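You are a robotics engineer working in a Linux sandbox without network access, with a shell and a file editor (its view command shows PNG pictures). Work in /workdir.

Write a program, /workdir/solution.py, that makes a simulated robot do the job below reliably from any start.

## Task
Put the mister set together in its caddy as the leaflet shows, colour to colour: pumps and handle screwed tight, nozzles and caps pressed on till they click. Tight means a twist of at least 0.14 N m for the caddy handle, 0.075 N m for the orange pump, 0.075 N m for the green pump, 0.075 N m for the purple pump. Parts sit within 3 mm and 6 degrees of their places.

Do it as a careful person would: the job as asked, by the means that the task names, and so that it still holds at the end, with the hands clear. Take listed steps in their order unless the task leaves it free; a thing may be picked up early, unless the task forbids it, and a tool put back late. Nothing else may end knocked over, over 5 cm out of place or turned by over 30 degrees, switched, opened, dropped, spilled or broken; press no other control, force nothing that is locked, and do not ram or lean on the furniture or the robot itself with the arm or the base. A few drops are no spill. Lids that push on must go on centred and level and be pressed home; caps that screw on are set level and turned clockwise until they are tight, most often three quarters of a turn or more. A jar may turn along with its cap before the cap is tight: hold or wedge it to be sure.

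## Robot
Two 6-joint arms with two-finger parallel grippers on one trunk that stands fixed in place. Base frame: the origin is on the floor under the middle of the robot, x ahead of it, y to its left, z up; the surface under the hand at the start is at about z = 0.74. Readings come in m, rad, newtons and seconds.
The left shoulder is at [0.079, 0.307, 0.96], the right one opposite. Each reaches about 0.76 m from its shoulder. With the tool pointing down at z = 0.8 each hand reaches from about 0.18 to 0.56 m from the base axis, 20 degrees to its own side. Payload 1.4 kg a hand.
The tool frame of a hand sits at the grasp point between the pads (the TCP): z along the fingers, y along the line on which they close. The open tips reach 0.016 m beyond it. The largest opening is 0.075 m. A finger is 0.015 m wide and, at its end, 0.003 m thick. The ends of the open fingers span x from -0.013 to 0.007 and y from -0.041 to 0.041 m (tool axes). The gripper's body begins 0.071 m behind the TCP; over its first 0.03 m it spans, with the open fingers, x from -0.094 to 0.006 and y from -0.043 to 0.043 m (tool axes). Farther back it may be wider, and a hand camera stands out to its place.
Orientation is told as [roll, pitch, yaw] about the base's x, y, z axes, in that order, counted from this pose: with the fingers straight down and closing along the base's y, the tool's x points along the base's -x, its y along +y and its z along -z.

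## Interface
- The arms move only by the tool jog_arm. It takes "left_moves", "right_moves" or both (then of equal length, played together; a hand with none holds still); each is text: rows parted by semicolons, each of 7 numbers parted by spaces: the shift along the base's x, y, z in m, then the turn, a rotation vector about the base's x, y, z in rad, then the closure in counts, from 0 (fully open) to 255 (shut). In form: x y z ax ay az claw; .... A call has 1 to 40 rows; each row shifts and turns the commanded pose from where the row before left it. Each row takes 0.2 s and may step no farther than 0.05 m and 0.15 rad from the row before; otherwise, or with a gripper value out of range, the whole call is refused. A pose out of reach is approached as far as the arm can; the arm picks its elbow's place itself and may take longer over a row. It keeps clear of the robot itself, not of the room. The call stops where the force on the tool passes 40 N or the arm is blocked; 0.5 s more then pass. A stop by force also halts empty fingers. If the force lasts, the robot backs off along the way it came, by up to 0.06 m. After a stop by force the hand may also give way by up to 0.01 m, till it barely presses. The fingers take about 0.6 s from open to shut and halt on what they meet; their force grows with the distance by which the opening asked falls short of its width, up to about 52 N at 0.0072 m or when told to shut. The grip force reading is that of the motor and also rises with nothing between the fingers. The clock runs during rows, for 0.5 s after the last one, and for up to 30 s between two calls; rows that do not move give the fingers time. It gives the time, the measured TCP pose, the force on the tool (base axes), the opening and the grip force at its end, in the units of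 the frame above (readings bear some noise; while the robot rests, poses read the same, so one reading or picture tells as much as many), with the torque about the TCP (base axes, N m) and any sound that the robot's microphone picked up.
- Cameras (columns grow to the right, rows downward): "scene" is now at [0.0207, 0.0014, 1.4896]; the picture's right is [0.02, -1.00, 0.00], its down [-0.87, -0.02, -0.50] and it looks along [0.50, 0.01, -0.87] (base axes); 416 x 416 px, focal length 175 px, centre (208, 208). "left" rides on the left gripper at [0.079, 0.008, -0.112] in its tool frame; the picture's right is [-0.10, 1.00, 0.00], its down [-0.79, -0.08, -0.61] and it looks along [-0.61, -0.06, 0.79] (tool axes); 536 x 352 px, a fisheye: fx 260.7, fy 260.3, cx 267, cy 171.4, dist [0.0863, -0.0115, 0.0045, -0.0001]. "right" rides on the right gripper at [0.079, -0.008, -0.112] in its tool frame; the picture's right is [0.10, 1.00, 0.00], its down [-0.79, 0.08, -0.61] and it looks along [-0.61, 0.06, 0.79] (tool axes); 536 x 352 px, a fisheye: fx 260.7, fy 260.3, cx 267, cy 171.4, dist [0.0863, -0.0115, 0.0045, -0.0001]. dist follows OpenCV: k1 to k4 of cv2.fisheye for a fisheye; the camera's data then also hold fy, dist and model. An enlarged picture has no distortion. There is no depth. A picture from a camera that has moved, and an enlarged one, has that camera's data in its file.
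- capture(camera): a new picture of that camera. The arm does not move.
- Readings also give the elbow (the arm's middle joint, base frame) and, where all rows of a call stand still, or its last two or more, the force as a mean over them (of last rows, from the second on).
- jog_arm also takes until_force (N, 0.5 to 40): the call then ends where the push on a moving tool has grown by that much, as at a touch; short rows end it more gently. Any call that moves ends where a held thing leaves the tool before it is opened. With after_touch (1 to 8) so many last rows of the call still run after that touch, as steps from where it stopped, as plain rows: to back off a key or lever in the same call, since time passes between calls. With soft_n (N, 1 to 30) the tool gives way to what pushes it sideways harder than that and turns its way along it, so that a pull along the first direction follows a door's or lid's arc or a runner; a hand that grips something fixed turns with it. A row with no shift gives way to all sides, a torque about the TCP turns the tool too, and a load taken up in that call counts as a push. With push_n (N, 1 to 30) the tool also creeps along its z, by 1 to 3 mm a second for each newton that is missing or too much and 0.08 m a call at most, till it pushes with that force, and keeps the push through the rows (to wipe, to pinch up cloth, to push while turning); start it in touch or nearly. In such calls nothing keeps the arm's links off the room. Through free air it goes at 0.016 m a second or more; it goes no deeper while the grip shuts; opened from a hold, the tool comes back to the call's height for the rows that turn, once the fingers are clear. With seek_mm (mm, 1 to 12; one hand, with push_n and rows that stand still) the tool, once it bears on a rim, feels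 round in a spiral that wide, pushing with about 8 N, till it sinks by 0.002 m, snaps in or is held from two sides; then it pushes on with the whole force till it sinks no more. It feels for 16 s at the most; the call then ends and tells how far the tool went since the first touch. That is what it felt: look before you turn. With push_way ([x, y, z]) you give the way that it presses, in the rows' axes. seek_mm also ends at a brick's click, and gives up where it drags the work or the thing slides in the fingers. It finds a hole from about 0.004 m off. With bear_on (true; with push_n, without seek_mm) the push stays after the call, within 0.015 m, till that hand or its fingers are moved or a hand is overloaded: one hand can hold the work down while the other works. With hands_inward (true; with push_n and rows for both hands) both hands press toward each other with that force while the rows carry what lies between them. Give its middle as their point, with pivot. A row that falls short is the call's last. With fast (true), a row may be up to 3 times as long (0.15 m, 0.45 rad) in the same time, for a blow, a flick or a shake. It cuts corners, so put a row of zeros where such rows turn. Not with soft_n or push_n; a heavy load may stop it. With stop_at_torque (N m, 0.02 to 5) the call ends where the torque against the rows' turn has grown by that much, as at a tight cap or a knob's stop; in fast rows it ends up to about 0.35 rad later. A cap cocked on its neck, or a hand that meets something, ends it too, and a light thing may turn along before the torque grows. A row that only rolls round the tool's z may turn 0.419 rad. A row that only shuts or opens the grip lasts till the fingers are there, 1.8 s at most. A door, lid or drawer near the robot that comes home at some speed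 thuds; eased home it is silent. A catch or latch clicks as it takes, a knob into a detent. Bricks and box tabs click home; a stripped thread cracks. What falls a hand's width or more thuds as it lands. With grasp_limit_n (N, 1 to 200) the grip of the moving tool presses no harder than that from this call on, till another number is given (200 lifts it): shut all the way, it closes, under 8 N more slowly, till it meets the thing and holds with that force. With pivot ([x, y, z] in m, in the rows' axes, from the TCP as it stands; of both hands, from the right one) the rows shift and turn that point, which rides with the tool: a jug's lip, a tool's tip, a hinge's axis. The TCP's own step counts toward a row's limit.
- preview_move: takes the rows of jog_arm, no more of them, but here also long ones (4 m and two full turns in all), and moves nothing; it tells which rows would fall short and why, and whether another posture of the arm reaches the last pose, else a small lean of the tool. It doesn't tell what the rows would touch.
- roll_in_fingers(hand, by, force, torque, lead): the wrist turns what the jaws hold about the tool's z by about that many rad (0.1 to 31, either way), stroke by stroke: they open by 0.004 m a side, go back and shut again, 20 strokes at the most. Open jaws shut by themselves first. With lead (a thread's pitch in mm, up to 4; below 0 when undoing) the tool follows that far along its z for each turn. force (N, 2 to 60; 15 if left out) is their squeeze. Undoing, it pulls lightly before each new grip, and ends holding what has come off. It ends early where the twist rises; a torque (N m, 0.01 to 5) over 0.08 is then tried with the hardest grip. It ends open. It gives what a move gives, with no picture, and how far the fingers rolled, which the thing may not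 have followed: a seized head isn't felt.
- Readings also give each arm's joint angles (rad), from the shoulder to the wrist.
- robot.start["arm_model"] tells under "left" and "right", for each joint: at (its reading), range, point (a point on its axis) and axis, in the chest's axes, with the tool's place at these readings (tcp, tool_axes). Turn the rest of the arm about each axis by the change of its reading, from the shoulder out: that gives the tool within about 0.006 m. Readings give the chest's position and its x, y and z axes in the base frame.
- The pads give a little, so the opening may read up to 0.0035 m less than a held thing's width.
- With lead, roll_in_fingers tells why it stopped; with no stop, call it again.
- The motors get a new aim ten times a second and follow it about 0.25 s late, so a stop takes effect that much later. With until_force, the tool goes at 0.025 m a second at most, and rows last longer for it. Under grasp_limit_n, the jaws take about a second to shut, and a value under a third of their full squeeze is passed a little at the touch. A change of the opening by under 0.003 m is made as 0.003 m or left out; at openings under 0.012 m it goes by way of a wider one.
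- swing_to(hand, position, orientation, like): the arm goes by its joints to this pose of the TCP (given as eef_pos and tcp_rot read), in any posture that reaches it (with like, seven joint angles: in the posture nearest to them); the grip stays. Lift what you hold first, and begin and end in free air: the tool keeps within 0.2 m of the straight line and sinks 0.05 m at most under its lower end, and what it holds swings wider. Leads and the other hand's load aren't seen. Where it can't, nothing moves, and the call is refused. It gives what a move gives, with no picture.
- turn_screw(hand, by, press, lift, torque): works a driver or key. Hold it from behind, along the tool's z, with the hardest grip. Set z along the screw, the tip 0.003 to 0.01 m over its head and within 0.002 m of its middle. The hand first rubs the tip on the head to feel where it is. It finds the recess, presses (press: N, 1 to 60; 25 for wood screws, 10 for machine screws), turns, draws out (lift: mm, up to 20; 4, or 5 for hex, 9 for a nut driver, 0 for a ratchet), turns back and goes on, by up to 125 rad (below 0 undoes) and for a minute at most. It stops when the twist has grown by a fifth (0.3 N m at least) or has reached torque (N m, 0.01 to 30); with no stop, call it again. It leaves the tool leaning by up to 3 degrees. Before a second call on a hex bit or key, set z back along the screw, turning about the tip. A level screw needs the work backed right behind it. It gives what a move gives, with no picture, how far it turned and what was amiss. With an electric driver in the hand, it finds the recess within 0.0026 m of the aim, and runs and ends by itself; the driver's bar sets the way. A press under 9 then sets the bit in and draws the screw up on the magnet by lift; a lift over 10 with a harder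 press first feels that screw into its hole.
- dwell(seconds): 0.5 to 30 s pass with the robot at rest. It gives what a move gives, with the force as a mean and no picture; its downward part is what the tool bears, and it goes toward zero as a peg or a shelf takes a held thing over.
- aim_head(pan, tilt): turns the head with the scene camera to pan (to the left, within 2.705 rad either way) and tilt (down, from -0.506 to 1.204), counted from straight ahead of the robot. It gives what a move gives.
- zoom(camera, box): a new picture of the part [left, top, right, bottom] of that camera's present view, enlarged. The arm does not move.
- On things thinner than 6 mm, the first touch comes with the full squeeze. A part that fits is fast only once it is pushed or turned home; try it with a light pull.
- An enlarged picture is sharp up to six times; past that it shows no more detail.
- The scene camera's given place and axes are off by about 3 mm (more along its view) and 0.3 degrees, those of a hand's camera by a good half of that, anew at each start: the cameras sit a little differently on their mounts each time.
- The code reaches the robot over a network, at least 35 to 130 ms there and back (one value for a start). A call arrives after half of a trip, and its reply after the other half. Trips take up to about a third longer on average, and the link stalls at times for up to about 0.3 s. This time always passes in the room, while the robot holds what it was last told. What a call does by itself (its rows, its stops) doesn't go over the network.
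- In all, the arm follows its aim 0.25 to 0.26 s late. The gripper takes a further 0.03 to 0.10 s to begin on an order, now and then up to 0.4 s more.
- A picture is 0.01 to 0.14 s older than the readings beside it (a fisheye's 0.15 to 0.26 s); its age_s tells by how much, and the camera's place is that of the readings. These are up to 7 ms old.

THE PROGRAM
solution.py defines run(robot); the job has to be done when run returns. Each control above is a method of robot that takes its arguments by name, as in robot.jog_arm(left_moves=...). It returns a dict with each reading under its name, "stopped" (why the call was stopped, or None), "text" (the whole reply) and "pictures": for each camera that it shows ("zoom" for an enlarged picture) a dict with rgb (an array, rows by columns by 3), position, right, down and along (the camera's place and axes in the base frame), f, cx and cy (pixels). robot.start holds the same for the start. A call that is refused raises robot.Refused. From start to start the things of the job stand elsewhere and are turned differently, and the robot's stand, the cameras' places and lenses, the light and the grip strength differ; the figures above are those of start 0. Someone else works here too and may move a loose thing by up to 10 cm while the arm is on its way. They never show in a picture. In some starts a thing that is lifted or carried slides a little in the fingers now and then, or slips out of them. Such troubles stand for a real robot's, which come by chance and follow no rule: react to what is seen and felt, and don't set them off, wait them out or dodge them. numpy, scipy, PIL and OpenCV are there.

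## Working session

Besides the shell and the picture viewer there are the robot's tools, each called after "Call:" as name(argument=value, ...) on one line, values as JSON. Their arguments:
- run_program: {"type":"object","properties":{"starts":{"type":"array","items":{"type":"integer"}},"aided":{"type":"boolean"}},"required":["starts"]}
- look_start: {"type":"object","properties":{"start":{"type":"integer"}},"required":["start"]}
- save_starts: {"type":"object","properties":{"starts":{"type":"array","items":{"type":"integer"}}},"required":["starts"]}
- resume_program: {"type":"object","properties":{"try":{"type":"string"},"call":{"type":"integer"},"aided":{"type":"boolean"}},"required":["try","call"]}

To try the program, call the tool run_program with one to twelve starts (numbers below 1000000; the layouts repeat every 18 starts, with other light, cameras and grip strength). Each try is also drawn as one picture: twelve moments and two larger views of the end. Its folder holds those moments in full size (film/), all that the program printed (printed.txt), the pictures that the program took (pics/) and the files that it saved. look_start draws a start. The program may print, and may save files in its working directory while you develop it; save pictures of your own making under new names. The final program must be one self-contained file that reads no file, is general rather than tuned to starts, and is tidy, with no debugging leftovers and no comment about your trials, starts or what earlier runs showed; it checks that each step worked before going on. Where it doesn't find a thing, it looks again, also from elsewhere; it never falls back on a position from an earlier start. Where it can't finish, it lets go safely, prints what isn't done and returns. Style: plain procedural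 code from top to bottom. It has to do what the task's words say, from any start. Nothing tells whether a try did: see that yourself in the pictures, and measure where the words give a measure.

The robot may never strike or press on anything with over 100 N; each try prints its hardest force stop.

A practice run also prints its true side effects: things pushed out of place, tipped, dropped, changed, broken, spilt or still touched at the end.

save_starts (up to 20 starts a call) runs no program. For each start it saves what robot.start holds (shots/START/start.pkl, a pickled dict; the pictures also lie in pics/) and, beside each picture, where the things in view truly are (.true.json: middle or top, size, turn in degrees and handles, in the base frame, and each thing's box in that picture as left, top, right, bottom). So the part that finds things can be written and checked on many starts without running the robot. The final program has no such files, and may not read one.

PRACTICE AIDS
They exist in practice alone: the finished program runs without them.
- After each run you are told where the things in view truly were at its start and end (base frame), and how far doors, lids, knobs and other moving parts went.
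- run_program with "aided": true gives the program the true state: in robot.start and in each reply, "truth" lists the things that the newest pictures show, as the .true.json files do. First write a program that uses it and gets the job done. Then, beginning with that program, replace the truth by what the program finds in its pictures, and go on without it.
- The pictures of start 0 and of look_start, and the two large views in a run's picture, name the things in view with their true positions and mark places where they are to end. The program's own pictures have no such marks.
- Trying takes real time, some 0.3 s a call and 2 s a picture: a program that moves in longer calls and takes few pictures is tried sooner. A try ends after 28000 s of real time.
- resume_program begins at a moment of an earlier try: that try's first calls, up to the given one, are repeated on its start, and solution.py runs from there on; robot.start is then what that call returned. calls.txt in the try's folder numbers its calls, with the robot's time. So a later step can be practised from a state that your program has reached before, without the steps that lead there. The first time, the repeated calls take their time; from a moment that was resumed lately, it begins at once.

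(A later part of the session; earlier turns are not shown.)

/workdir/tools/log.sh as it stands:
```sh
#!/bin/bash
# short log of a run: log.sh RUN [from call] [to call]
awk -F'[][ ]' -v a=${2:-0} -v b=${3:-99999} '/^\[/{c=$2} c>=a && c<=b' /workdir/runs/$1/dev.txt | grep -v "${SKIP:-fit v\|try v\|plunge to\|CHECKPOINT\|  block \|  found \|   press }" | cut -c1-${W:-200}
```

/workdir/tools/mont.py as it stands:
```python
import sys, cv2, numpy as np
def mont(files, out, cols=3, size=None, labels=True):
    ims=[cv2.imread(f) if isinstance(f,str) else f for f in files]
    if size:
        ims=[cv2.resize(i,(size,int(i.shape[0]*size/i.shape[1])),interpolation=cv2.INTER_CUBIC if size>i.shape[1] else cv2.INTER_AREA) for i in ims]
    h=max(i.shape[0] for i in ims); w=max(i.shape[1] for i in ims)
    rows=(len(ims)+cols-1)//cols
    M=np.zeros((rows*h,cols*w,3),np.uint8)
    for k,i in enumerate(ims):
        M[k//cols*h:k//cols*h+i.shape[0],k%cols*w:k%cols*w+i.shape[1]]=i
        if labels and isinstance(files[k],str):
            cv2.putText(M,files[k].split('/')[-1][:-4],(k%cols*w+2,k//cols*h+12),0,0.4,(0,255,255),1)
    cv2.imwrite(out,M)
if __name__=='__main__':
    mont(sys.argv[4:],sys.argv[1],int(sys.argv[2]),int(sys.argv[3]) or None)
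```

```bash
cd /workdir; grep -n "TROUBLE" runs/044_start85/dev.txt | cut -c1-200; N=$(grep "CHECKPOINT handle" runs/044_start85/dev.txt | head -1 | sed 's/.*call //'); SKIP="zzz" W=170 tools/log.sh 044_start85 $N 9999 | grep -v "  block\|try v\| s [a-z]* [01]" | head -60
```

```text
331:[380 702s] TROUBLE the orange pump is not in the hand as it should be ['attempt', 'put_in', 'put_in', 'pick', 'check_load']
503:[649 1251s] TROUBLE the purple pump is not down on its bottle ['attempt', 'put_in', 'put_in', 'screw', 'screw_pump']
856:[1039 1873s] TROUBLE the handle is not on its seat ['attempt', 'put_in', 'put_in', 'set_on_seat', 'leave_on_seat', 'inspect']
[996 1790s] CHECKPOINT handle_996 call 996
[996 1790s]  plan handle left lean -30 span 28 roll 0.00 open 48 grasp 0.8 total 2.0
[1000 1798s]   fit v164 l handle 0.94 n136 [4.8 1.9 0. ] [ 0.  -0.1  0. ]
[1001 1801s]    reach miss [-0.95 -2.57 -1.02]
[1002 1802s]    reach miss [-0.57 -1.39 -1.34]
[1006 1807s]   fit v165 l handle 0.94 n144 [-0.  -0.1  0.4] [ 0.4 -0.1 -0. ]
[1006 1807s]  put: cost 1.3 seat [-0. -0.  1.]
[1009 1813s]   fit v166 l handle 0.99 n106 [-0.1  0.   0.1] [-0.  -0.1 -0. ]
[1009 1813s]   fit v166 l caddy 1.00 n69 [0.4 0.6 0.1] [ 0.  -0.   0.2]
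[1009 1813s]   attempt handle 0 correction 0.0 0.0
[1010 1816s]    plunge to 25.6 miss [-7.06  1.89 -3.2 ] trim [0. 0. 0.]
[1011 1818s]    plunge to 18.6 miss [-0.51 -1.08  0.  ] trim [ 7.06 -1.89  3.2 ]
[1012 1818s]   fit v167 l handle 0.99 n112 [-0.1  0.   0. ] [-0. -0. -0.]
[1012 1818s]   fit v167 l caddy 1.00 n93 [-0.5  0.2 -0. ] [ 0.   0.  -0.1]
[1013 1821s]    plunge to 16.8 miss [ 0.87 -0.94 -0.2 ] trim [ 7.47 -1.03  3.2 ]
[1014 1823s]    plunge to 16.8 miss [-0.12 -0.71  0.66] trim [ 7.03 -0.56  3.3 ]
[1015 1826s]    plunge to 16.8 miss [ 0.96 -0.52  0.05] trim [ 7.09 -0.21  2.97]
[1016 1828s]    plunge to 16.8 miss [-0.93  1.01 -0.81] trim [6.61 0.05 2.94]
[1017 1830s]    plunge to 16.8 miss [-0.65  0.86  0.4 ] trim [ 7.08 -0.45  3.35]
[1018 1834s]    plunge to 5.8 miss [ 4.   -1.38  6.6 ] trim [ 7.4  -0.88  3.15]
[1018 1834s]   attempt handle 1 correction 0.0 0.0
[1019 1836s]    plunge to 18.6 miss [ 0.45  0.48 -1.19] trim [ 7.4  -0.88  3.15]
[1020 1836s]   fit v168 l handle 0.98 n112 [-0.2  0.   0.1] [-0.1  2.2  0. ]
[1020 1836s]   fit v168 l caddy 0.99 n95 [-0.8 -0.8 -0.2] [ 0.   0.  -0.1]
[1021 1839s]    plunge to 16.8 miss [-0.26  1.49 -0.97] trim [ 7.27 -1.03  3.51]
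[1022 1841s]    plunge to 16.8 miss [0.54 1.13 0.44] trim [ 7.4  -1.77  3.99]
[1023 1844s]    plunge to 16.8 miss [0.47 1.06 0.29] trim [ 7.13 -2.34  3.77]
[1024 1846s]    plunge to 16.8 miss [0.9  1.19 0.18] trim [ 6.89 -2.86  3.63]
[1025 1848s]    plunge to 16.8 miss [ 0.82  0.32 -0.12] trim [ 6.44 -3.46  3.54]
[1026 1852s]    plunge to 5.8 miss [ 5.37 -2.4   6.83] trim [ 6.03 -3.62  3.6 ]
[1026 1852s]   attempt handle 2 correction 0.0 0.0
[1027 1854s]    plunge to 18.6 miss [ 0.15 -0.04  0.5 ] trim [ 6.03 -3.62  3.6 ]
[1028 1854s]   fit v169 l handle 0.67 n111 [0.3 0.1 0.1] [-0.6 -0.8  0. ]
[1028 1854s]   fit v169 l handle 0.69 n110 [ 0.7  0.1 -0.1] [-0.6 -0.7  0. ]
[1028 1854s]   fit v169 l handle 0.83 n115 [-1.  -0.1  2.4] [-0.2  0.2  0. ]
[1028 1854s]   fit v169 l caddy 0.99 n77 [ 0.4  0.2 -0.1] [0.  0.  0.1]
[1029 1857s]    plunge to 16.8 miss [-0.14 -0.63 -0.26] trim [ 5.99 -3.61  3.45]
[1030 1860s]    plunge to 16.8 miss [-0.92 -0.68  0.46] trim [ 6.06 -3.29  3.58]
[1031 1862s]    plunge to 16.8 miss [-1.12 -0.05 -2.17] trim [ 6.52 -2.95  3.35]
[1032 1864s]    plunge to 16.8 miss [-0.02 -0.57  0.89] trim [ 7.08 -2.93  4.43]
[1033 1868s]    plunge to 5.8 miss [ 0.01 -0.51  0.15] trim [ 7.09 -2.64  3.98]
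[1039 1873s]   fit v170 l caddy 0.98 n57 [-0.5 -0.7 -0.2] [ 0.   0.  -0.1]
[1039 1873s]   fit v170 l handle 0.35 n115 [-0.2 -0.1 -2.5] [ 0.9 -1.1  0. ]
[1039 1873s]   fit v170 l handle 0.24 n126 [0.2 0.3 3.1] [-0.8  1.4  0. ]
[1039 1873s]   inspect handle off [-0.16 -0.11  1.51] tilt 1.5 share 0.35
[1039 1873s] TROUBLE the handle is not on its seat ['attempt', 'put_in', 'put_in', 'set_on_seat', 'leave_on_seat', 'inspect']
[1048 1879s]   found handle 0.86 [423.31 141.31 754.84] [ 0.98 -0.19  0.01]
[1048 1879s] CHECKPOINT handle_1048 call 1048
[1052 1891s]   found handle 0.95 [424.5  123.75 766.98] [ 0.99 -0.05 -0.08]
[1052 1891s]  plan handle left lean -120 span 28 roll 0.00 open 48 grasp 4.1 total 30.8
[1056 1904s]   fit v173 l handle 0.94 n163 [-0.5  0.3  0.3] [-0.   5.5 -1.8]
[1056 1904s]  plan handle left lean -123 span 28 roll 0.00 open 48 grasp 4.8 total 31.6
[1060 1912s]   fit v174 l handle 0.99 n202 [ 0.9 -0.3 -0.1] [ 0.   5.1 -0.9]
[1060 1912s]  plan handle left lean -130 span 28 roll 0.00 open 48 grasp 4.7 total 32.0
[1064 1920s]   fit v175 l handle 0.98 n210 [-0.2  0.2  0.1] [-0.   0.2  0. ]
[1065 1922s]    reach miss [-0.65 -3.15  2.95]
[1066 1923s]    reach miss [ 0.8  -1.79  1.78]
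[1070 1928s]   fit v176 l handle 0.62 n297 [ 0. -0.  0.] [ 0.  -0.5  0. ]
[1070 1928s]   fit v176 l handle 0.50 n286 [ 1.3 -0.1 -1. ] [-0.1 -0.9 -0.2]
[1070 1928s]   fit v176 l handle 0.77 n156 [ 0.8 -0.4  7.9] [  0.1 -11.9   1. ]
```

```bash
cd /workdir && R=runs/044_start85/v; python3 tools/mont.py tmp/m.png 3 600 $R/167.jpg $R/168.jpg $R/169.jpg $R/170.jpg $R/175.jpg $R/176.jpg; tail -25 runs/044_start85/dev.txt | cut -c1-160
```

```text
    step(*arguments)
    ~~~~^^^^^^^^^^^^
  File "solution.py", line 2364, in put_in
    _put_in0(name)
    ~~~~~~~~^^^^^^
  File "solution.py", line 2198, in put_in
    (set_on_seat if on_seat else put_down)(hand, name, pose)
    ~~~~~~~~~~~~~~~~~~~~~~~~~~~~~~~~~~~~~~^^^^^^^^^^^^^^^^^^
  File "solution.py", line 1752, in put_down
    refit_resting(look_at(hand, name, 25 * MM), name)
    ~~~~~~~~~~~~~^^^^^^^^^^^^^^^^^^^^^^^^^^^^^^^^^^^^
  File "solution.py", line 1162, in refit_resting
    score, pose = max((score - 0.05, pose), find_part(view, name, [pose] + guesses(view, name)), key=lambda found: found[0])
                                                                           ~~~~~~~^^^^^^^^^^^^
  File "solution.py", line 1131, in guesses
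    for foot in blobs(view, name, coloured_axis(kind, at_rest(kind, np.zeros(3), 0, tilt))[0, 2]):
                ~~~~~^^^^^^^^^^^^^^^^^^^^^^^^^^^^^^^^^^^^^^^^^^^^^^^^^^^^^^^^^^^^^^^^^^^^^^^^^^^^
  File "solution.py", line 1116, in blobs
    strength = cv2.GaussianBlur(mask, (0, 0), 0.3 * size) - cv2.GaussianBlur(mask, (0, 0), 0.8 * size)
               ~~~~~~~~~~~~~~~~^^^^^^^^^^^^^^^^^^^^^^^^^^
cv2.error: OpenCV(4.12.0) /io/opencv/modules/imgproc/src/smooth.dispatch.cpp:293: error: (-215:Assertion failed) ksize.width > 0 && ksize.width % 2 == 1 && ksiz


[1080 1947s] END cpu 107
[1080 1947s] CHECKPOINT end call 1080
```

View /workdir/tmp/m.png

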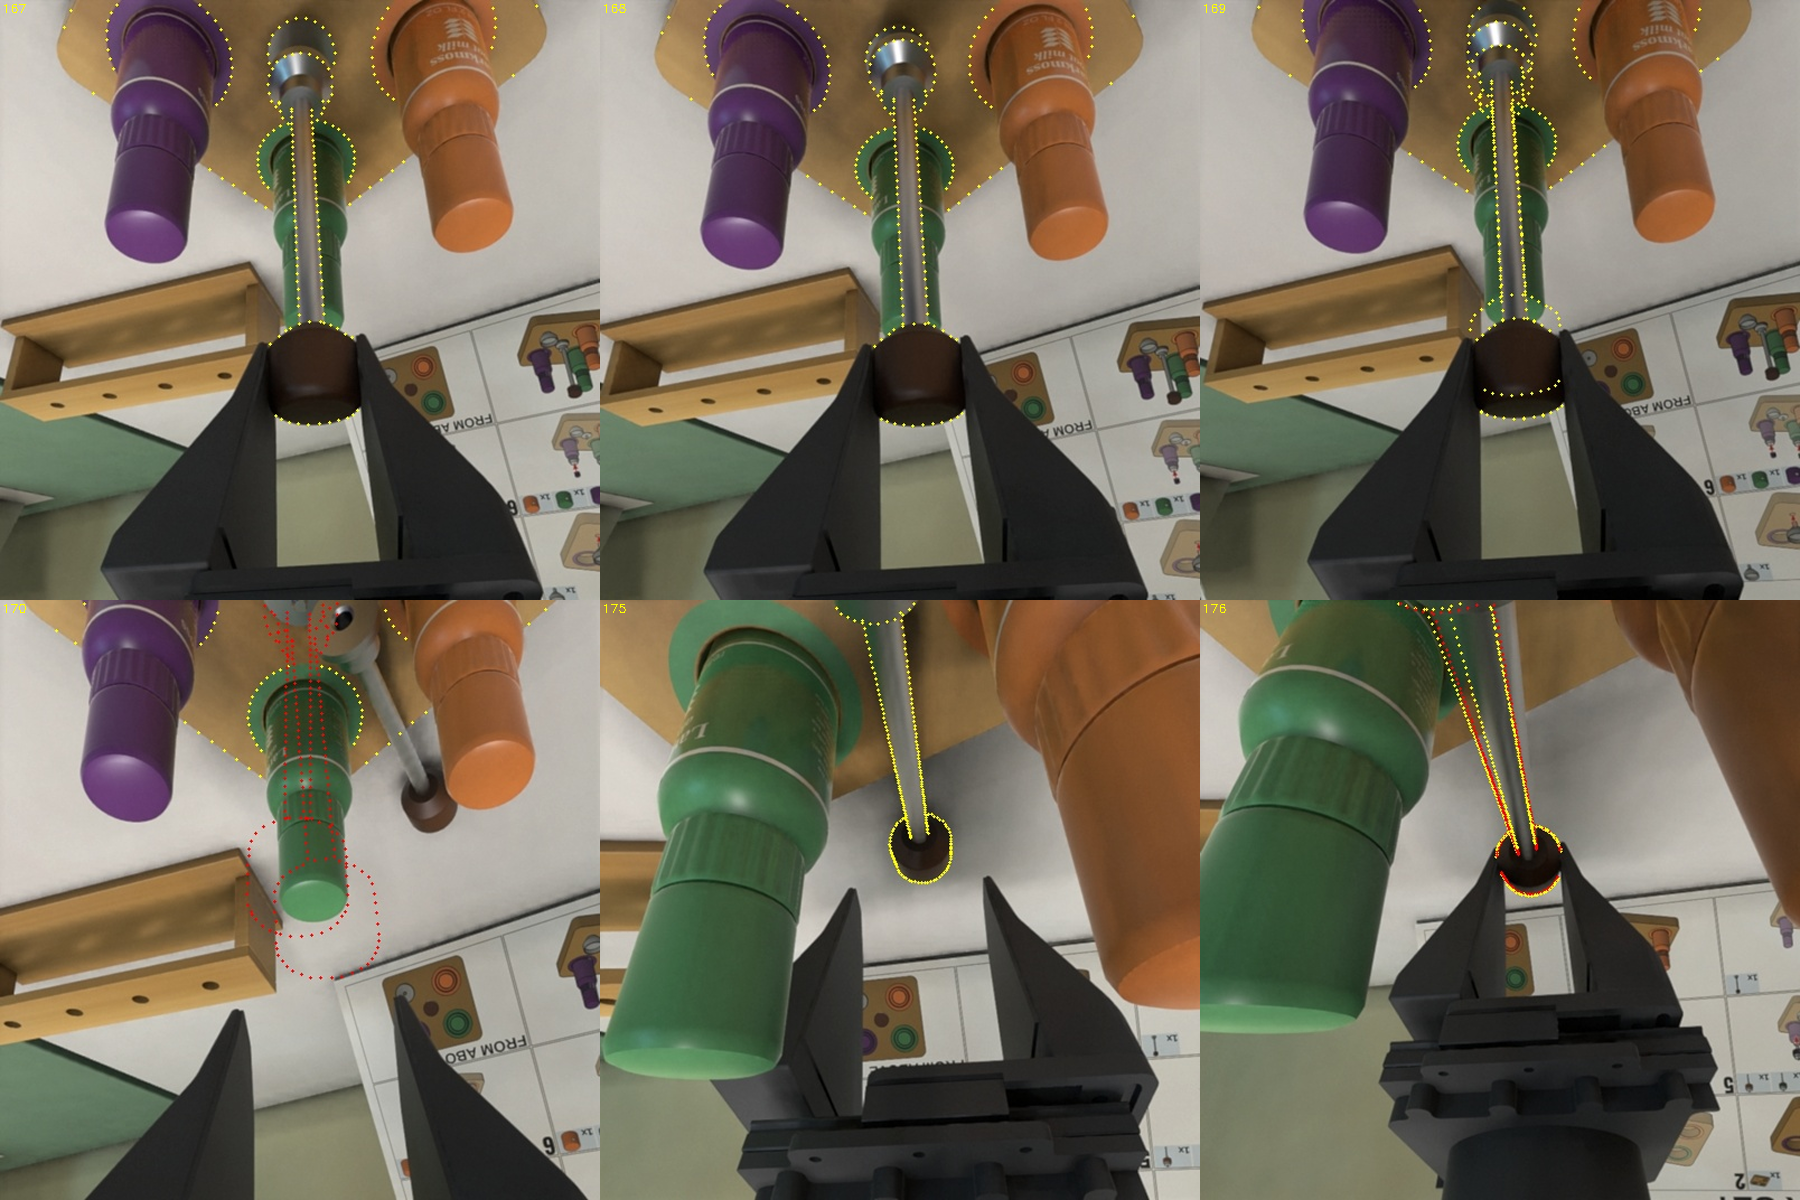

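```bash
cd /workdir && cat > tools/attempts.py <<'EOF'
import sys,glob,re,collections
for run in sys.argv[1:]:
  for f in sorted(glob.glob('/workdir/runs/%s*/dev.txt'%run)):
    seq=collections.OrderedDict()
    for l in open(f):
        m=re.search(r'attempt (.*) (\d+) corr',l)
        if m:
            n,k=m.group(1),int(m.group(2)); s=seq.setdefault(n,[])
            if k==0: s.append(1)
            else: s[-1]=k+1
    by=collections.OrderedDict()
    for n,s in seq.items(): by.setdefault(n.split()[-1],[]).append('+'.join(map(str,s)))
    print(f.split('/')[-2], ' '.join('%s:%s'%(k[:3],','.join(v)) for k,v in by.items()))
EOF
python3 tools/attempts.py 043 044; cat tmp/c5.py
```

```text
043_start60 fun:1 bot:5,1,1 pum:1,1,1+1+1 noz:1,1,1 cap:1,1,1 han:2
043_start62 fun:1 bot:1,1,1 pum:1,1,1 noz:1,1,2+1+1+1
043_start63 fun:1 bot:1,1,1 pum:1,1,1 noz:1,1,1 cap:1,1,1 han:1
043_start64 fun:1 bot:4,1,1 pum:1,1+1+1
043_start67 fun:1 bot:1,2,1 pum:1,1
043_start68 fun:1 bot:1,1,1 pum:1,1,2+1+1+1
043_start69 fun:1 bot:1,13+1,1 pum:1,1,1 noz:1,1,2
043_start77 fun:1 bot:9,1,7 pum:1,1,1 noz:1,1,1 cap:1,1,1 han:1
044_start78 fun:1 bot:2,1,1 pum:1,1,1 noz:1,1,1 cap:1,1,1 han:3
044_start80 fun:1 bot:1,1,1 pum:1,1,1 noz:1,1,1 cap:1,1,1 han:1
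044_start82 fun:1 bot:1,1,2 pum:1,1,1 noz:1,1,1 cap:1,1,1 han:3
044_start85 fun:1 bot:1,1,2 pum:1,1,1 noz:1,1,1 cap:1,1,1 han:3
044_start86 fun:1 bot:1,1,1
044_start87 fun:1 bot:1,1,1 pum:1,1,1 noz:1,1,1 cap:1,1,1 han:1
044_start88 fun:2 bot:1,1,2 pum:1,1,1 noz:1,3,1
044_start89 fun:1 bot:1,1,1 pum:1,1
import sys,re; sys.path.insert(0,'/workdir/tools')
from lib import *
TN={'funnel':'refill funnel','handle':'caddy handle','caddy':'bamboo caddy'}
kind=sys.argv[1]
for run in sorted(glob.glob('/workdir/runs/04[3-9]_start*')):
    L=open(run+'/dev.txt').read().split('\n')
    for i,l in enumerate(L):
        m=re.search(r'attempt (\w* ?%s) 0 '%kind,l)
        if not m: continue
        name=m.group(1)
        v=next(re.search(r'fit v(\d+)',x).group(1) for x in L[i:] if 'fit v' in x)
        n=0
        for x in L[i:]:
            if 'DONE' in x or 'TROUBLE' in x: break
            n+= 'attempt' in x
        d=pickle.load(open('%s/v/%03d.pkl'%(run,int(v)),'rb')); view=load_view('%s/v/%03d.pkl'%(run,int(v)))
        hand=view['camera']; world['reading']={}
        try:
            refit_load(hand,view); refit_seat(view,name,4*MM)
        except Trouble as e: print(e); continue
        T=d['truth']; tb=np.array(T[TN.get(name,name)]['centre']); tc=np.array(T['bamboo caddy']['centre'])
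        ray=unit(things[name]['pose'][:3,3]-view['eye']); a=unit(ray*[1,1,0]); B=np.array([a,np.cross(UP,a),UP])
        H={'bottle':42,'funnel':20.5,'handle':72,'pump':43.5,'nozzle':7,'cap':14.5}[kind]
        eb=B@(tb-apply(things[name]['pose'],UP*H*MM))*1000; ec=B@(tc-apply(things['caddy']['pose'],UP*20.3*MM))*1000
        h=arms[hand]['hold']
        print(run[-7:],name[:6].ljust(6),hand[0],'n%2d'%n,'dep %2.0f'%-np.degrees(np.arcsin(ray[2])),'true-belief part',eb.round(1),'caddy',ec.round(1),'rel',(eb-ec).round(1),'tilt',T[TN.get(name,name)]['tilt'],'%.1f'%np.degrees(things[name]['pose'][:3,2]@a))
```

```bash
cd /workdir && grep -n "TROUBLE" runs/044_start88/dev.txt | cut -c1-200 | head -2; N=$(grep "CHECKPOINT purple_nozzle" runs/044_start88/dev.txt | head -1 | sed 's/.*call //'); SKIP="zzz" W=170 tools/log.sh 044_start88 $N $((N+70)) | grep -v "  block\|try v\| s [a-z]* [01]" | head -75
```

```text
591:[786 1418s] TROUBLE the purple nozzle is not on its seat ['attempt', 'put_in', 'put_in', 'set_on_seat', 'leave_on_seat', 'inspect']
646:[840 1489s] TROUBLE neither hand can get the purple nozzle to its place ['attempt', 'put_in', 'put_in', 'pick', 'grasp', 'hover_at', 'plan_pick']
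[715 1318s]   fit v114 l bottle+pump 0.94 n158 [ 1.5 -0.2  0.3] [-0.5  0.1 -0. ]
[715 1318s]   fit v114 l nozzle 1.00 n66 [ 0.  -0.   0.3] [-0.1 -0.2 -0. ]
[715 1318s]   fit v114 l nozzle 0.41 n71 [ 0.   0.1 -0.9] [ 0.2 -0.1 -0. ]
[715 1318s]   inspect green nozzle off [ 0.02 -0.01  0.32] tilt 0.6 share 1.00
[715 1318s] DONE green nozzle (array([42., 37., 92.]), 0, [0.533, 0.127, 0.76], -94.0) cpu 69
[715 1318s] CHECKPOINT purple_nozzle_715 call 715
[715 1318s]  plan purple nozzle left lean -40 span 14 roll 0.00 open 34 grasp 1.6 total 3.7
[719 1324s]   fit v115 l nozzle 0.89 n81 [-1.1 -2.2 -0.4] [-0.  0.  0.]
[720 1326s]    reach miss [ 0.55 -0.14  1.22]
[721 1328s]    reach miss [-0.57 -0.69  0.84]
[725 1332s]   fit v116 l nozzle 0.95 n85 [0.1 0.1 1. ] [ 1.  -0.4 -0.1]
[725 1332s]  put: cost 2.4 seat [-0.  0.  1.]
[728 1336s]   fit v117 l caddy 1.00 n26 [ 0.3 -0.5  0.2] [-0. -0. -0.]
[729 1336s]   fit v118 l nozzle 1.00 n26 [0.1 0.  0. ] [-0.2 -0.  -0. ]
[729 1336s]   fit v118 l bottle+pump 0.94 n117 [0.9 0.4 0. ] [-0.3  0.3 -0. ]
[729 1336s]   attempt purple nozzle 0 correction 0.0 0.0
[730 1339s]    plunge to 20.7 miss [-1.58 -1.9   1.19] trim [0. 0. 0.]
[731 1342s]    plunge to 13.7 miss [-1.02 -0.51 -0.98] trim [ 1.58  1.9  -1.19]
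[732 1342s]   fit v119 l nozzle 0.94 n33 [ 0. -0. -0.] [0.1 0.  0. ]
[732 1342s]   fit v119 l bottle+pump 0.93 n146 [ 1.2  0.9 -0.6] [-0.5  0.3 -0. ]
[733 1344s]    plunge to 12.1 miss [-0.15 -0.93  0.15] trim [ 2.4   2.31 -0.41]
[734 1347s]    plunge to 12.1 miss [-0.6   0.37  0.34] trim [ 2.48  2.77 -0.48]
[735 1349s]    plunge to 12.1 miss [1.05 0.79 0.93] trim [ 2.78  2.59 -0.65]
[736 1351s]    plunge to 12.1 miss [ 0.38  1.3  -0.05] trim [ 2.25  2.19 -1.12]
[737 1354s]    plunge to 12.1 miss [-0.28  1.32 -0.83] trim [ 2.06  1.54 -1.1 ]
[738 1356s]    plunge to 6.0 miss [2.84 0.41 2.36] trim [ 2.2   0.88 -0.68]
[741 1359s]   fit v120 l nozzle 0.94 n33 [-0.  -0.1  0. ] [0.  0.1 0. ]
[741 1359s]   fit v120 l bottle+pump 0.96 n203 [-0.4  0.4  0.2] [-0.2  0.1 -0. ]
[741 1359s]    seen height 9.1 beyond 3.7 across 2.6 dep 19 foot [4.1  0.5  7.97] tilt [-0.63  0.39]
[742 1359s]   fit v121 l nozzle 0.91 n33 [-0.  -0.1 -0. ] [0.2 0.1 0. ]
[742 1359s]   fit v121 l bottle+pump 0.95 n203 [-0.4  0.4  0.3] [-0.2  0.1 -0. ]
[742 1359s]    seen height 9.1 beyond 3.6 across 2.6 dep 19 foot [4.05 0.48 7.96] tilt [-0.61  0.37]
[744 1361s]   fit v122 l nozzle 0.93 n29 [0.  0.1 0. ] [-0.2  0.  -0. ]
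[744 1361s]   fit v122 l bottle+pump 0.94 n198 [-0.4  1.2  1.6] [-0.8  0.5 -0. ]
[744 1361s]    seen height 18.8 beyond 4.0 across 2.6 dep 20 foot [ 5.12 -0.16 17.21] tilt [-1.21  0.81]
[744 1361s]   attempt purple nozzle 1 correction -2.9 -2.2
[745 1363s]    plunge to 13.7 miss [2.11 1.74 0.81] trim [ 2.2   0.88 -0.68]
[746 1363s]   fit v123 l nozzle 0.94 n32 [0.  0.1 0. ] [-0.   0.4  0. ]
[746 1363s]   fit v123 l bottle+pump 0.94 n149 [ 0.3  1.6 -0.8] [-0.5  0.3 -0. ]
[747 1366s]    plunge to 12.1 miss [ 1.19  3.38 -0.59] trim [ 1.56  0.36 -0.92]
[748 1368s]    plunge to 12.1 miss [ 0.41  1.92 -0.36] trim [ 0.97 -1.33 -0.63]
[749 1371s]    plunge to 12.1 miss [1.43 0.68 0.45] trim [ 0.77 -2.29 -0.45]
[750 1373s]    plunge to 12.1 miss [ 0.17 -0.17 -0.86] trim [ 0.05 -2.62 -0.67]
[751 1376s]    plunge to 6.0 miss [ 0.55 -0.47  2.22] trim [-0.03 -2.54 -0.24]
[754 1378s]   fit v124 l nozzle 0.97 n33 [ 0.  -0.  -0.1] [-0.3 -0.4 -0. ]
[754 1378s]   fit v124 l bottle+pump 0.95 n202 [1.3 0.7 0.1] [-0.8  0.2 -0. ]
[754 1378s]    seen height 7.6 beyond 0.1 across -2.8 dep 19 foot [-2.31 -1.84  7.94] tilt [-1.25  0.61]
[755 1378s]   fit v125 l nozzle 0.97 n33 [0. 0. 0.] [-0.2 -0.  -0. ]
[755 1378s]   fit v125 l bottle+pump 0.96 n202 [1.3 0.6 0.1] [-0.6  0.1  0. ]
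[755 1378s]    seen height 7.6 beyond 0.1 across -2.8 dep 19 foot [-2.36 -1.81  7.93] tilt [-1.14  0.52]
[757 1380s]   fit v126 l nozzle 0.97 n31 [-0.  -0.1 -0. ] [0.  1.2 0. ]
[757 1380s]   fit v126 l bottle+pump 0.94 n193 [1.3 0.3 1.4] [-0.8  0.4  0. ]
[757 1380s]    seen height 18.5 beyond 4.0 across -3.0 dep 20 foot [-2.57 -1.94 18.88] tilt [-1.24  0.76]
[757 1380s]   attempt purple nozzle 2 correction -3.0 0.2
[758 1383s]    plunge to 13.7 miss [-1.13 -1.98 -0.11] trim [-0.03 -2.54 -0.24]
[759 1383s]   fit v127 l nozzle 0.97 n32 [0.  0.1 0. ] [ 0.1 -0.5 -0. ]
[759 1383s]   fit v127 l bottle+pump 0.92 n149 [ 1.1  1.  -0.8] [-0.5  0.2 -0. ]
[760 1385s]    plunge to 12.1 miss [-1.25 -2.39  0.43] trim [ 0.3  -1.94 -0.21]
[761 1388s]    plunge to 12.1 miss [-0.84 -2.18 -0.35] trim [ 0.93 -0.75 -0.42]
[762 1390s]    plunge to 12.1 miss [-0.98 -2.11  0.17] trim [ 1.35  0.34 -0.25]
[763 1392s]    plunge to 12.1 miss [-0.04  0.54  0.72] trim [ 1.84  1.39 -0.34]
[764 1395s]    plunge to 6.0 miss [ 2.38 -0.27  2.57] trim [ 1.86  1.12 -0.7 ]
[767 1398s]   fit v128 l nozzle 1.00 n33 [-0.  -0.1  0. ] [ 0.1 -0.1  0. ]
[767 1398s]   fit v128 l bottle+pump 0.94 n196 [-0.3 -0.7  0.5] [ 0.3  0.  -0. ]
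[767 1398s]    seen height 7.2 beyond -1.0 across 1.2 dep 18 foot [-0.93  2.02  7.76] tilt [-0.17  0.25]
[768 1398s]   fit v129 l nozzle 1.00 n33 [-0.  0.  0.] [0.  0.1 0. ]
[768 1398s]   fit v129 l bottle+pump 0.94 n196 [-0.3 -0.7  0.5] [ 0.3  0.1 -0. ]
[768 1398s]    seen height 6.9 beyond -1.7 across 1.2 dep 18 foot [-1.71  2.52  7.78] tilt [-0.18  0.26]
[770 1399s]   fit v130 l nozzle 1.00 n30 [0.  0.1 0. ] [-0.2 -0.2 -0. ]
[770 1399s]   fit v130 l bottle+pump 0.96 n207 [1.8 3.3 7.8] [-1.3  1.6 -0. ]
[770 1399s]    seen height 8.1 beyond 1.2 across -0.0 dep 21 foot [-0.34  0.19  8.21] tilt [-1.71  1.92]
[772 1402s]    press 3 [-3.7, 1.7, 4.4] height 7.5
[773 1403s]    press 6 [0.3, 0.2, 7.5] height 6.8
[774 1404s]    press 9 [-1.8, 1.4, 10.0] height 6.3
[775 1405s]    press 12 [-3.9, 1.7, 15.3] height 4.8
```

```bash
cd /workdir && SKIP="zzz" W=170 tools/log.sh 044_start88 776 840 | grep -v "  block\|try v\| s [a-z]* [01]" | head -40;  R=runs/044_start88/v; python3 tools/mont.py tmp/m.png 3 600 $R/120.jpg $R/124.jpg $R/128.jpg $R/129.jpg $R/130.jpg $R/131.jpg
```

```text
[776 1406s]    press 15 [-1.0, 0.3, 16.6] height 3.8
[777 1408s]    press 18 [-1.4, 0.1, 19.6] height 1.1
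[778 1409s]    press 21 [-1.2, -0.1, 22.1] height -0.8
[779 1410s]    press 24 [-0.9, 0.3, 24.0] height -5.5
[780 1411s]    press 27 [-2.1, 0.7, 28.1] height -6.7
[786 1418s]   fit v131 l bottle+pump 0.93 n136 [ 0.2  0.7 -0.1] [-0.4  0.3 -0. ]
[786 1418s]   fit v131 l nozzle 0.16 n61 [-0.5 -0.   2. ] [ 0.4 -0.9 -0. ]
[786 1418s]   fit v131 l nozzle 0.27 n64 [-1.5  0.8  1.8] [-1.5 -1.8 -0. ]
[786 1418s]   inspect purple nozzle off [-1.52  0.77  9.33] tilt 2.3 share 0.27
[786 1418s] TROUBLE the purple nozzle is not on its seat ['attempt', 'put_in', 'put_in', 'set_on_seat', 'leave_on_seat', 'inspect']
[798 1427s]   found purple nozzle 1.00 [678.15 159.   748.02] [ 0.47  0.88 -0.  ]
[798 1427s] CHECKPOINT orange_nozzle_798 call 798
[798 1427s]  plan orange nozzle left lean -40 span 14 roll 0.00 open 34 grasp 2.5 total 4.6
[802 1438s]   fit v133 l nozzle 0.96 n82 [-2.4 -1.  -0.6] [-0.  0.  0.]
[803 1440s]    reach miss [ 0.64  1.73 -0.71]
[804 1442s]    reach miss [ 1.75  1.75 -0.38]
[808 1447s]   fit v134 l nozzle 1.00 n71 [-0.  0. -0.] [ 0.2 -0.5 -0. ]
[808 1447s]  put: cost 2.1 seat [0. 0. 1.]
[811 1451s]   fit v135 l caddy 1.00 n100 [-0.1  0.3  0.1] [0. 0. 0.]
[812 1451s]   fit v136 l nozzle 1.00 n21 [-0.  0.  0.] [ 0.1 -0.  -0. ]
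[812 1451s]   fit v136 l bottle+pump 0.91 n113 [1.1 0.1 0. ] [-0.4  0.3 -0. ]
[812 1451s]   attempt orange nozzle 0 correction 0.0 0.0
[813 1454s]    plunge to 20.7 miss [-1.97 -0.76 -0.59] trim [0. 0. 0.]
[814 1456s]    plunge to 13.7 miss [-0.42 -0.83 -0.23] trim [1.97 0.76 0.59]
[815 1456s]   fit v137 l nozzle 1.00 n28 [-0.  0.  0.] [-0.  -0.1 -0. ]
[815 1456s]   fit v137 l bottle+pump 0.92 n151 [ 1.6  0.3 -0.1] [-0.5  0.2  0. ]
[816 1459s]    plunge to 12.1 miss [-0.09 -0.93  0.17] trim [2.31 1.42 0.77]
[817 1461s]    plunge to 12.1 miss [0.   0.25 0.34] trim [2.36 1.89 0.69]
[818 1464s]    plunge to 6.0 miss [ 1.91 -0.37  1.75] trim [2.36 1.77 0.52]
[821 1466s]   fit v138 l nozzle 1.00 n30 [-0.  -0.  -0.1] [-0.  -0.1 -0. ]
[821 1466s]   fit v138 l bottle+pump 0.91 n206 [0.8 0.2 0.1] [ 0.1  0.5 -0. ]
[821 1466s]    seen height 7.7 beyond 0.3 across 0.0 dep 20 foot [ 1.78 -0.85  6.95] tilt [-0.32  0.74]
[822 1468s]    press 3 [0.3, -1.0, 6.0] height 5.4
[823 1469s]    press 6 [-1.5, -0.3, 9.9] height 3.9
[824 1470s]    press 9 [0.0, 0.1, 11.4] height 3.0
[825 1470s]   fit v139 l nozzle 1.00 n32 [-0. -0. -0.] [ 0.  -0.1 -0. ]
[825 1470s]   fit v139 l bottle+pump 0.94 n202 [ 2.9  3.  -2.4] [-0.3  0.1 -0.1]
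[825 1470s]    seen height 6.0 beyond -3.5 across 0.0 dep 21 foot [ 1.52 -0.71  5.35] tilt [-0.78  0.4 ]
[826 1472s]    press 12 [-0.2, -0.1, 15.3] height 1.1
[827 1473s]    press 15 [-1.9, -0.1, 18.1] height -0.2
```

View /workdir/tmp/m.png

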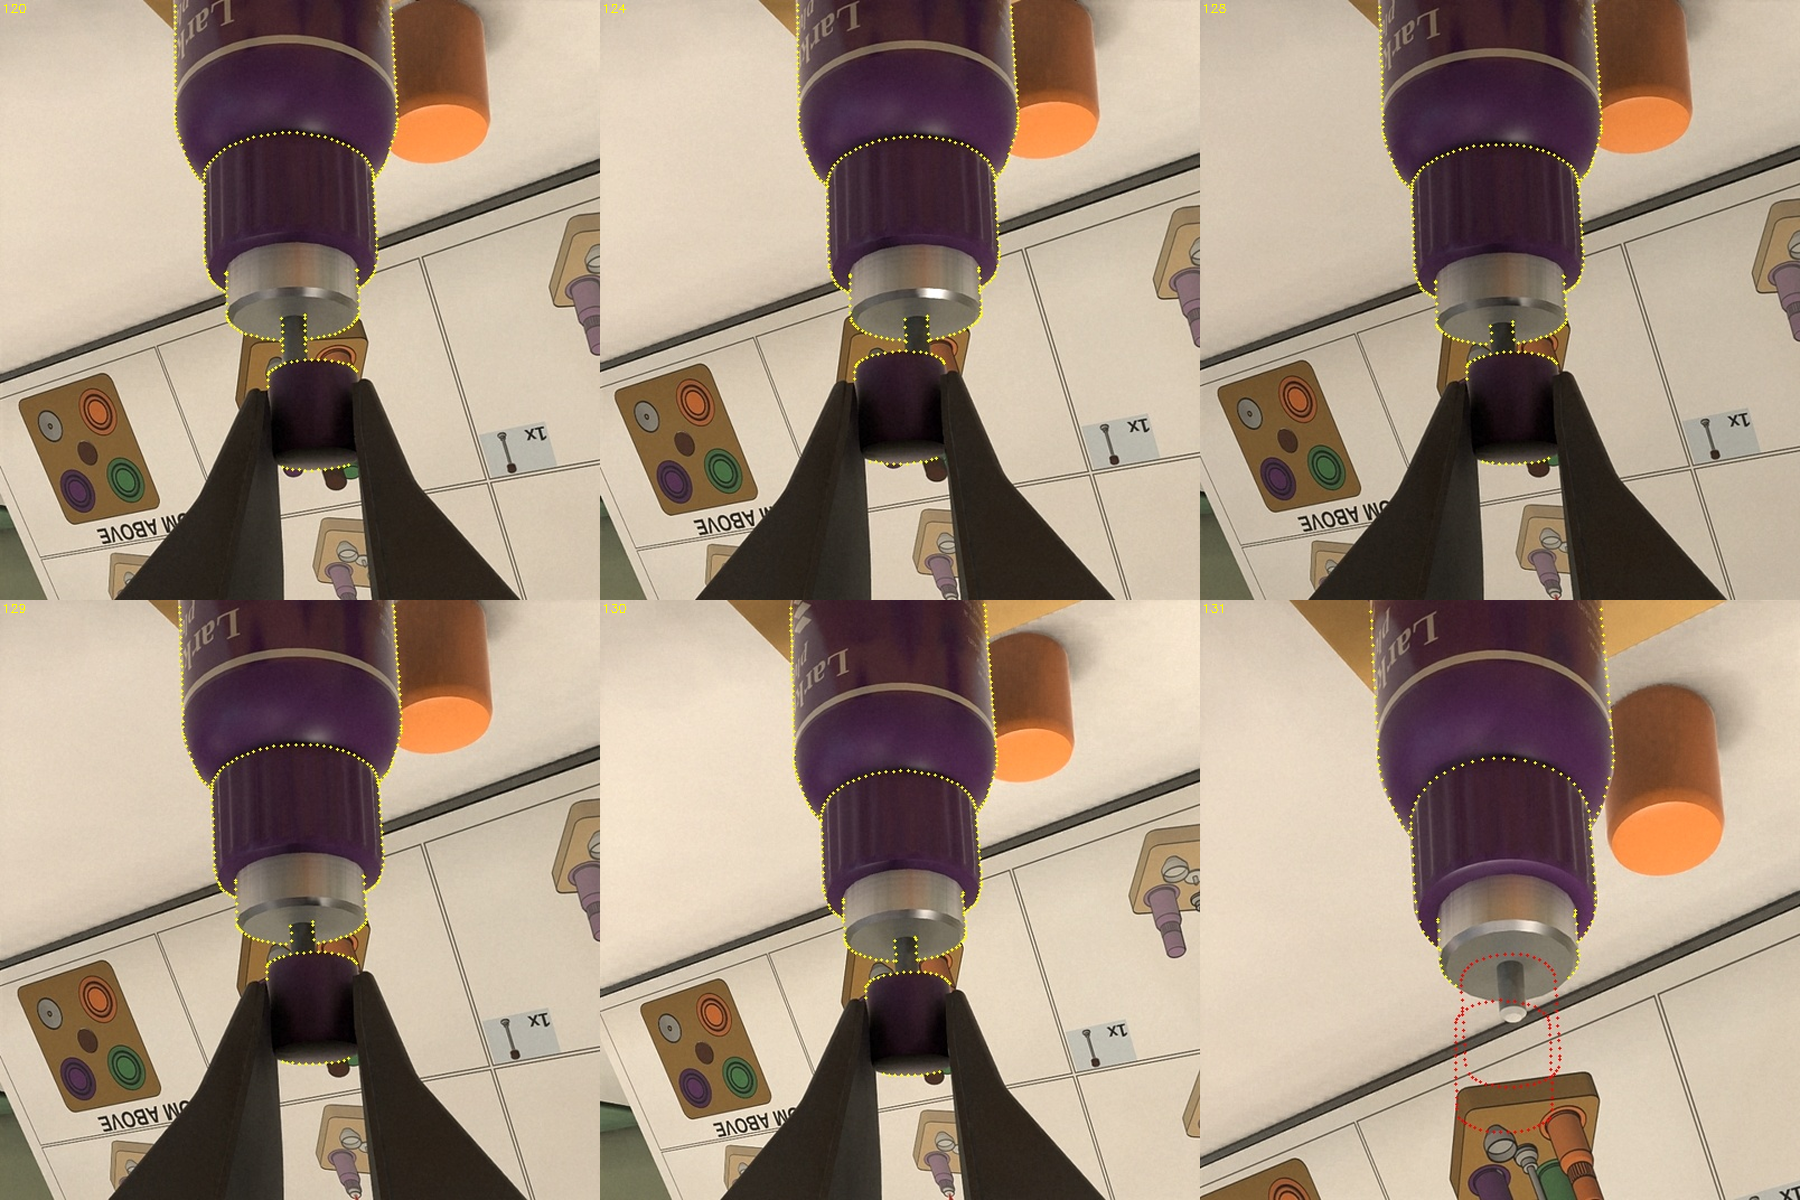

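```bash
cd /workdir && sed -i "s/04\[3-9\]_start/04[4-9]_start/" tmp/c5.py && OMP_NUM_THREADS=1 python3 tmp/c5.py handle; OMP_NUM_THREADS=1 python3 tmp/c5.py bottle; for s in 78 82; do N=$(grep "CHECKPOINT handle" runs/044_start$s/dev.txt | head -1 | sed 's/.*call //'); SKIP="zzz" W=130 tools/log.sh 044_start$s $N $((N+45)) | grep -v "  block\|try v\| s [a-z]* [01]\|reach miss" | cut -d' ' -f3- | head -36; done
```

```text
start78 handle r n 3 dep 57 true-belief part [-1.7  0.2 -1.3] caddy [-0.4  0.7 -0.6] rel [-1.3 -0.5 -0.7] tilt 1 0.7
start80 handle l n 1 dep 56 true-belief part [-2.5 -0.1 -1. ] caddy [-0.3 -0.  -0.7] rel [-2.2 -0.1 -0.2] tilt 2 1.2
start82 handle l n 3 dep 57 true-belief part [-1.1 -0.5 -0.6] caddy [ 1.4 -1.1 -0.2] rel [-2.4  0.6 -0.4] tilt 1 1.2
start85 handle l n 3 dep 57 true-belief part [-1.9 -0.1 -2.1] caddy [ 0.3 -0.3 -2.2] rel [-2.3  0.2  0.1] tilt 2 1.4
start87 handle l n 1 dep 46 true-belief part [ 0.1 -0.3 -1.8] caddy [ 0.4  0.6 -1.3] rel [-0.3 -0.8 -0.4] tilt 1 0.6
start78 purple l n 2 dep 22 true-belief part [ 0.4  0.3 -0.5] caddy [-0.8 -0.4 -0.9] rel [1.2 0.7 0.4] tilt 0 0.4
start78 green  l n 1 dep 32 true-belief part [-0.1  0.1 -0.1] caddy [-0.6 -0.5 -0.8] rel [0.5 0.6 0.7] tilt 1 0.6
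start78 orange l n 1 dep 24 true-belief part [ 0.1 -0.6  0.4] caddy [-0.8 -1.  -0.8] rel [0.9 0.4 1.1] tilt 1 0.7
start80 green  l n 1 dep 40 true-belief part [-0.2  0.2  0.2] caddy [ 0.2  0.7 -0.1] rel [-0.3 -0.5  0.3] tilt 0 0.4
start80 purple r n 1 dep 40 true-belief part [ 0.7  0.2 -0.4] caddy [ 0.9  0.  -0.4] rel [-0.2  0.2 -0. ] tilt 1 0.5
start80 orange l n 1 dep 54 true-belief part [ 0.1 -0.1  0.6] caddy [ 0.2  0.1 -0.3] rel [-0.1 -0.3  0.9] tilt 0 0.2
start82 purple l n 1 dep 56 true-belief part [ 0.2 -0.9  0.1] caddy [ 0.2 -1.  -1.1] rel [-0.   0.1  1.2] tilt 0 0.4
start82 green  l n 1 dep 41 true-belief part [ 1.2 -0.  -0.9] caddy [ 1.5 -1.1 -1.3] rel [-0.3  1.1  0.4] tilt 0 0.8
start82 orange l n 2 dep 58 true-belief part [ 0.6 -0.3  1.1] caddy [ 0.5 -1.3 -0.9] rel [0.1 1.  2. ] tilt 0 7.6
start85 green  l n 1 dep 49 true-belief part [-0.5  1.2 -2. ] caddy [-0.1  0.9 -2.3] rel [-0.4  0.4  0.3] tilt 0 0.5
start85 orange l n 1 dep 55 true-belief part [-0.6  0.1 -1.9] caddy [-0.4  0.7 -2.1] rel [-0.2 -0.7  0.2] tilt 0 0.5
start85 purple l n 2 dep 58 true-belief part [ 1.6  0.5 -1.9] caddy [-0.6  0.5 -2.1] rel [ 2.2 -0.   0.3] tilt 1 1.7
start86 purple l n 1 dep 49 true-belief part [ 1.7  0.  -1. ] caddy [ 0.5 -0.3 -0.8] rel [ 1.3  0.3 -0.1] tilt 0 0.2
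start86 green  l n 1 dep 40 true-belief part [ 1.7  0.2 -1. ] caddy [ 0.8 -0.6 -1.1] rel [1.  0.8 0.1] tilt 1 0.7
start86 orange l n 1 dep 56 true-belief part [ 0.6  0.5 -0.3] caddy [ 0.6 -0.3 -1.1] rel [0.  0.8 0.8] tilt 0 0.0
start87 purple l n 1 dep 32 true-belief part [ 0.5 -0.9 -1.4] caddy [ 0.1 -1.  -1.4] rel [0.5 0.  0. ] tilt 0 0.7
start87 orange l n 1 dep 32 true-belief part [ 0.5 -0.1 -1. ] caddy [ 0.3 -0.2 -1.6] rel [0.2 0.1 0.6] tilt 0 0.5
start87 green  l n 1 dep 41 true-belief part [ 1.  -1.4 -0.3] caddy [-0.2 -2.  -0.8] rel [1.2 0.5 0.5] tilt 0 0.5
start88 green  l n 1 dep 14 true-belief part [ 0.4  0.6 -1. ] caddy [-0.1  0.1 -1.1] rel [0.5 0.5 0.1] tilt 1 0.4
start88 purple l n 1 dep 41 true-belief part [ 1.  -0.3 -0.8] caddy [ 0.2 -0.5 -1.3] rel [0.8 0.2 0.4] tilt 0 0.4
start88 orange l n 2 dep 33 true-belief part [-0.1 -0.5 -1.1] caddy [-0.5 -0.1 -1. ] rel [ 0.4 -0.4 -0.1] tilt 1 0.7
start89 green  l n 1 dep 56 true-belief part [-0.1 -0.1 -1.1] caddy [-0.5  0.5 -2.1] rel [ 0.4 -0.5  1. ] tilt 0 0.4
start89 purple l n 1 dep 57 true-belief part [-0.4 -0.2 -1.7] caddy [ 0.1  0.1 -1.8] rel [-0.5 -0.4  0.1] tilt 0 0.0
start89 orange l n 1 dep 33 true-belief part [ 1.   0.1 -1. ] caddy [ 0.9  0.6 -2.4] rel [ 0.1 -0.4  1.4] tilt 1 0.7
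CHECKPOINT handle_864 call 864
 plan handle left lean -30 span 28 roll 0.00 open 48 grasp 0.8 total 14.0
  fit v152 l handle 0.96 n137 [-3.   0.9  0.1] [0.1 0.  0. ]
  fit v153 l handle 0.97 n147 [ 0.2 -0.2  0.7] [ 0.3 -0.2 -0. ]
 put: cost 13.2 [420.17  77.16 740.59] [0. 0. 1.]
  fit v154 l handle 0.99 n148 [-0.   0.1 -0. ] [-0.1 -0.  -0. ]
  fit v155 l handle 0.92 n128 [-0.5  0.2 -0.3] [-0. -0. -0.]
 plan handle right lean -30 span 28 roll 0.00 open 48 grasp 0.8 total 2.0
  fit v156 r handle 0.97 n137 [ 1.9 -0.9 -0.1] [-0. -0. -0.]
  fit v157 r handle 0.95 n146 [0.3 0.4 0.7] [ 0.1 -0.2 -0. ]
 put: cost 1.2 seat [0. 0. 1.]
  fit v158 r handle 0.95 n108 [ 0.   0.1 -0.1] [ 0.  -0.1 -0. ]
  fit v158 r caddy 1.00 n56 [ 0.1  0.7 -0.5] [0.  0.  0.1]
  attempt handle 0 correction 0.0 0.0
   plunge to 25.6 miss [-6.31 -0.9  -7.16] trim [0. 0. 0.]
   plunge to 18.6 miss [1.55 0.74 4.15] trim [6.31 0.9  7.16]
  fit v159 r handle 0.97 n112 [0. 0. 0.] [-0. -0. -0.]
  fit v159 r caddy 1.00 n87 [ 0.4 -0.4 -0.3] [-0.   0.  -0.1]
   plunge to 16.8 miss [-0.04 -0.1  -0.03] trim [5.07 0.31 3.83]
   plunge to 5.8 miss [-0.71 -0.59  7.32] trim [5.09 0.36 3.85]
  attempt handle 1 correction 0.0 0.0
   plunge to 18.6 miss [-1.09 -0.78 -0.46] trim [5.09 0.36 3.85]
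  fit v160 r handle 0.95 n113 [-0.   0.  -0.1] [ 0.   0.2 -0. ]
  fit v160 r caddy 1.00 n92 [-0.4  0.5 -0.3] [-0.  0.  0.]
   plunge to 16.8 miss [-1.32 -0.87 -2.74] trim [5.42 0.6  3.98]
   plunge to 16.8 miss [0.87 0.02 1.85] trim [6.08 1.03 5.36]
   plunge to 16.8 miss [ 1.13 -0.24 -1.31] trim [5.65 1.02 4.43]
   plunge to 16.8 miss [ 0.96 -0.28  1.07] trim [5.08 1.14 5.08]
CHECKPOINT handle_949 call 949
 plan handle left lean -30 span 28 roll 0.00 open 48 grasp 0.8 total 2.0
  fit v154 l handle 0.96 n137 [-0.6 -1.6  0. ] [-0.  -0.1 -0. ]
  fit v155 l handle 0.97 n147 [-0.1  0.1  0.4] [-0.2 -0.1  0. ]
 put: cost 1.3 seat [-0.  0.  1.]
  fit v156 l handle 0.92 n106 [0.  0.2 0.1] [-0. -0. -0.]
  fit v156 l caddy 1.00 n31 [ 0.2 -0.4 -0.2] [-0.  -0.   0.2]
  attempt handle 0 correction 0.0 0.0
   plunge to 25.6 miss [-4.99  4.02 -3.07] trim [0. 0. 0.]
   plunge to 18.6 miss [ 1.    0.01 -0.08] trim [ 4.99 -4.02  3.07]
  fit v157 l handle 0.91 n115 [-0. -0. -0.] [0. 0. 0.]
  fit v157 l caddy 1.00 n47 [ 0.4 -0.1 -1. ] [-0.  -0.  -0.2]
   plunge to 16.8 miss [0.64 0.3  0.01] trim [ 4.18 -4.03  3.13]
   plunge to 16.8 miss [ 0.46  0.4  -0.19] trim [ 3.86 -4.18  3.13]
   plunge to 16.8 miss [-0.14  0.61  0.51] trim [ 3.63 -4.38  3.22]
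   plunge to 5.8 miss [ 1.21 -1.37  7.45] trim [ 3.7  -4.68  2.97]
  attempt handle 1 correction 0.0 0.0
   plunge to 18.6 miss [-0.35 -0.37  0.5 ] trim [ 3.7  -4.68  2.97]
  fit v158 l handle 0.90 n115 [-0.   0.   0.1] [ 0.3  0.9 -0. ]
  fit v158 l caddy 1.00 n47 [ 0.   0.3 -0.9] [-0. -0. -0.]
   plunge to 16.8 miss [-0.29  0.19  0.05] trim [ 3.8  -4.57  2.82]
   plunge to 5.8 miss [ 3.07 -2.27  6.78] trim [ 3.95 -4.67  2.79]
  attempt handle 2 correction 0.0 0.0
   plunge to 18.6 miss [-0.18 -0.05 -0.31] trim [ 3.95 -4.67  2.79]
  fit v159 l handle 0.89 n116 [ 0.  -0.1  0.1] [ 0.2  1.4 -0. ]
  fit v159 l caddy 1.00 n46 [-0.1 -0.2 -0.5] [-0.  -0.   0.1]
   plunge to 16.8 miss [-0.21 -0.15 -0.91] trim [ 4.   -4.66  2.88]
   plunge to 5.8 miss [-0.1  -0.44  0.36] trim [ 4.11 -4.58  3.34]
  fit v160 l caddy 1.00 n30 [-0.   0.6 -0.3] [-0.  -0.  -0.3]
  fit v160 l handle 0.97 n117 [-0.3  0.1  1.8] [-0.2 -0.2 -0. ]
  fit v160 l handle 0.95 n118 [ 0.  -0.1 -5.7] [-0.1  0.  -0. ]
  inspect handle off [-0.29  0.08  5.79] tilt 0.3 share 0.97
 strokes handle left lean 0 sweep 108 cost 0.2
  fit v161 l caddy 0.99 n165 [-1.   0.5 -0.3] [ 0.  -0.   0.2]
  fit v162 l caddy 1.00 n140 [-0.  -0.  -0.3] [ 0. -0. -0.]
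  fit v162 l handle 0.89 n119 [-0.   0.  -0.8] [ 0.3 -0.2  0. ]
```

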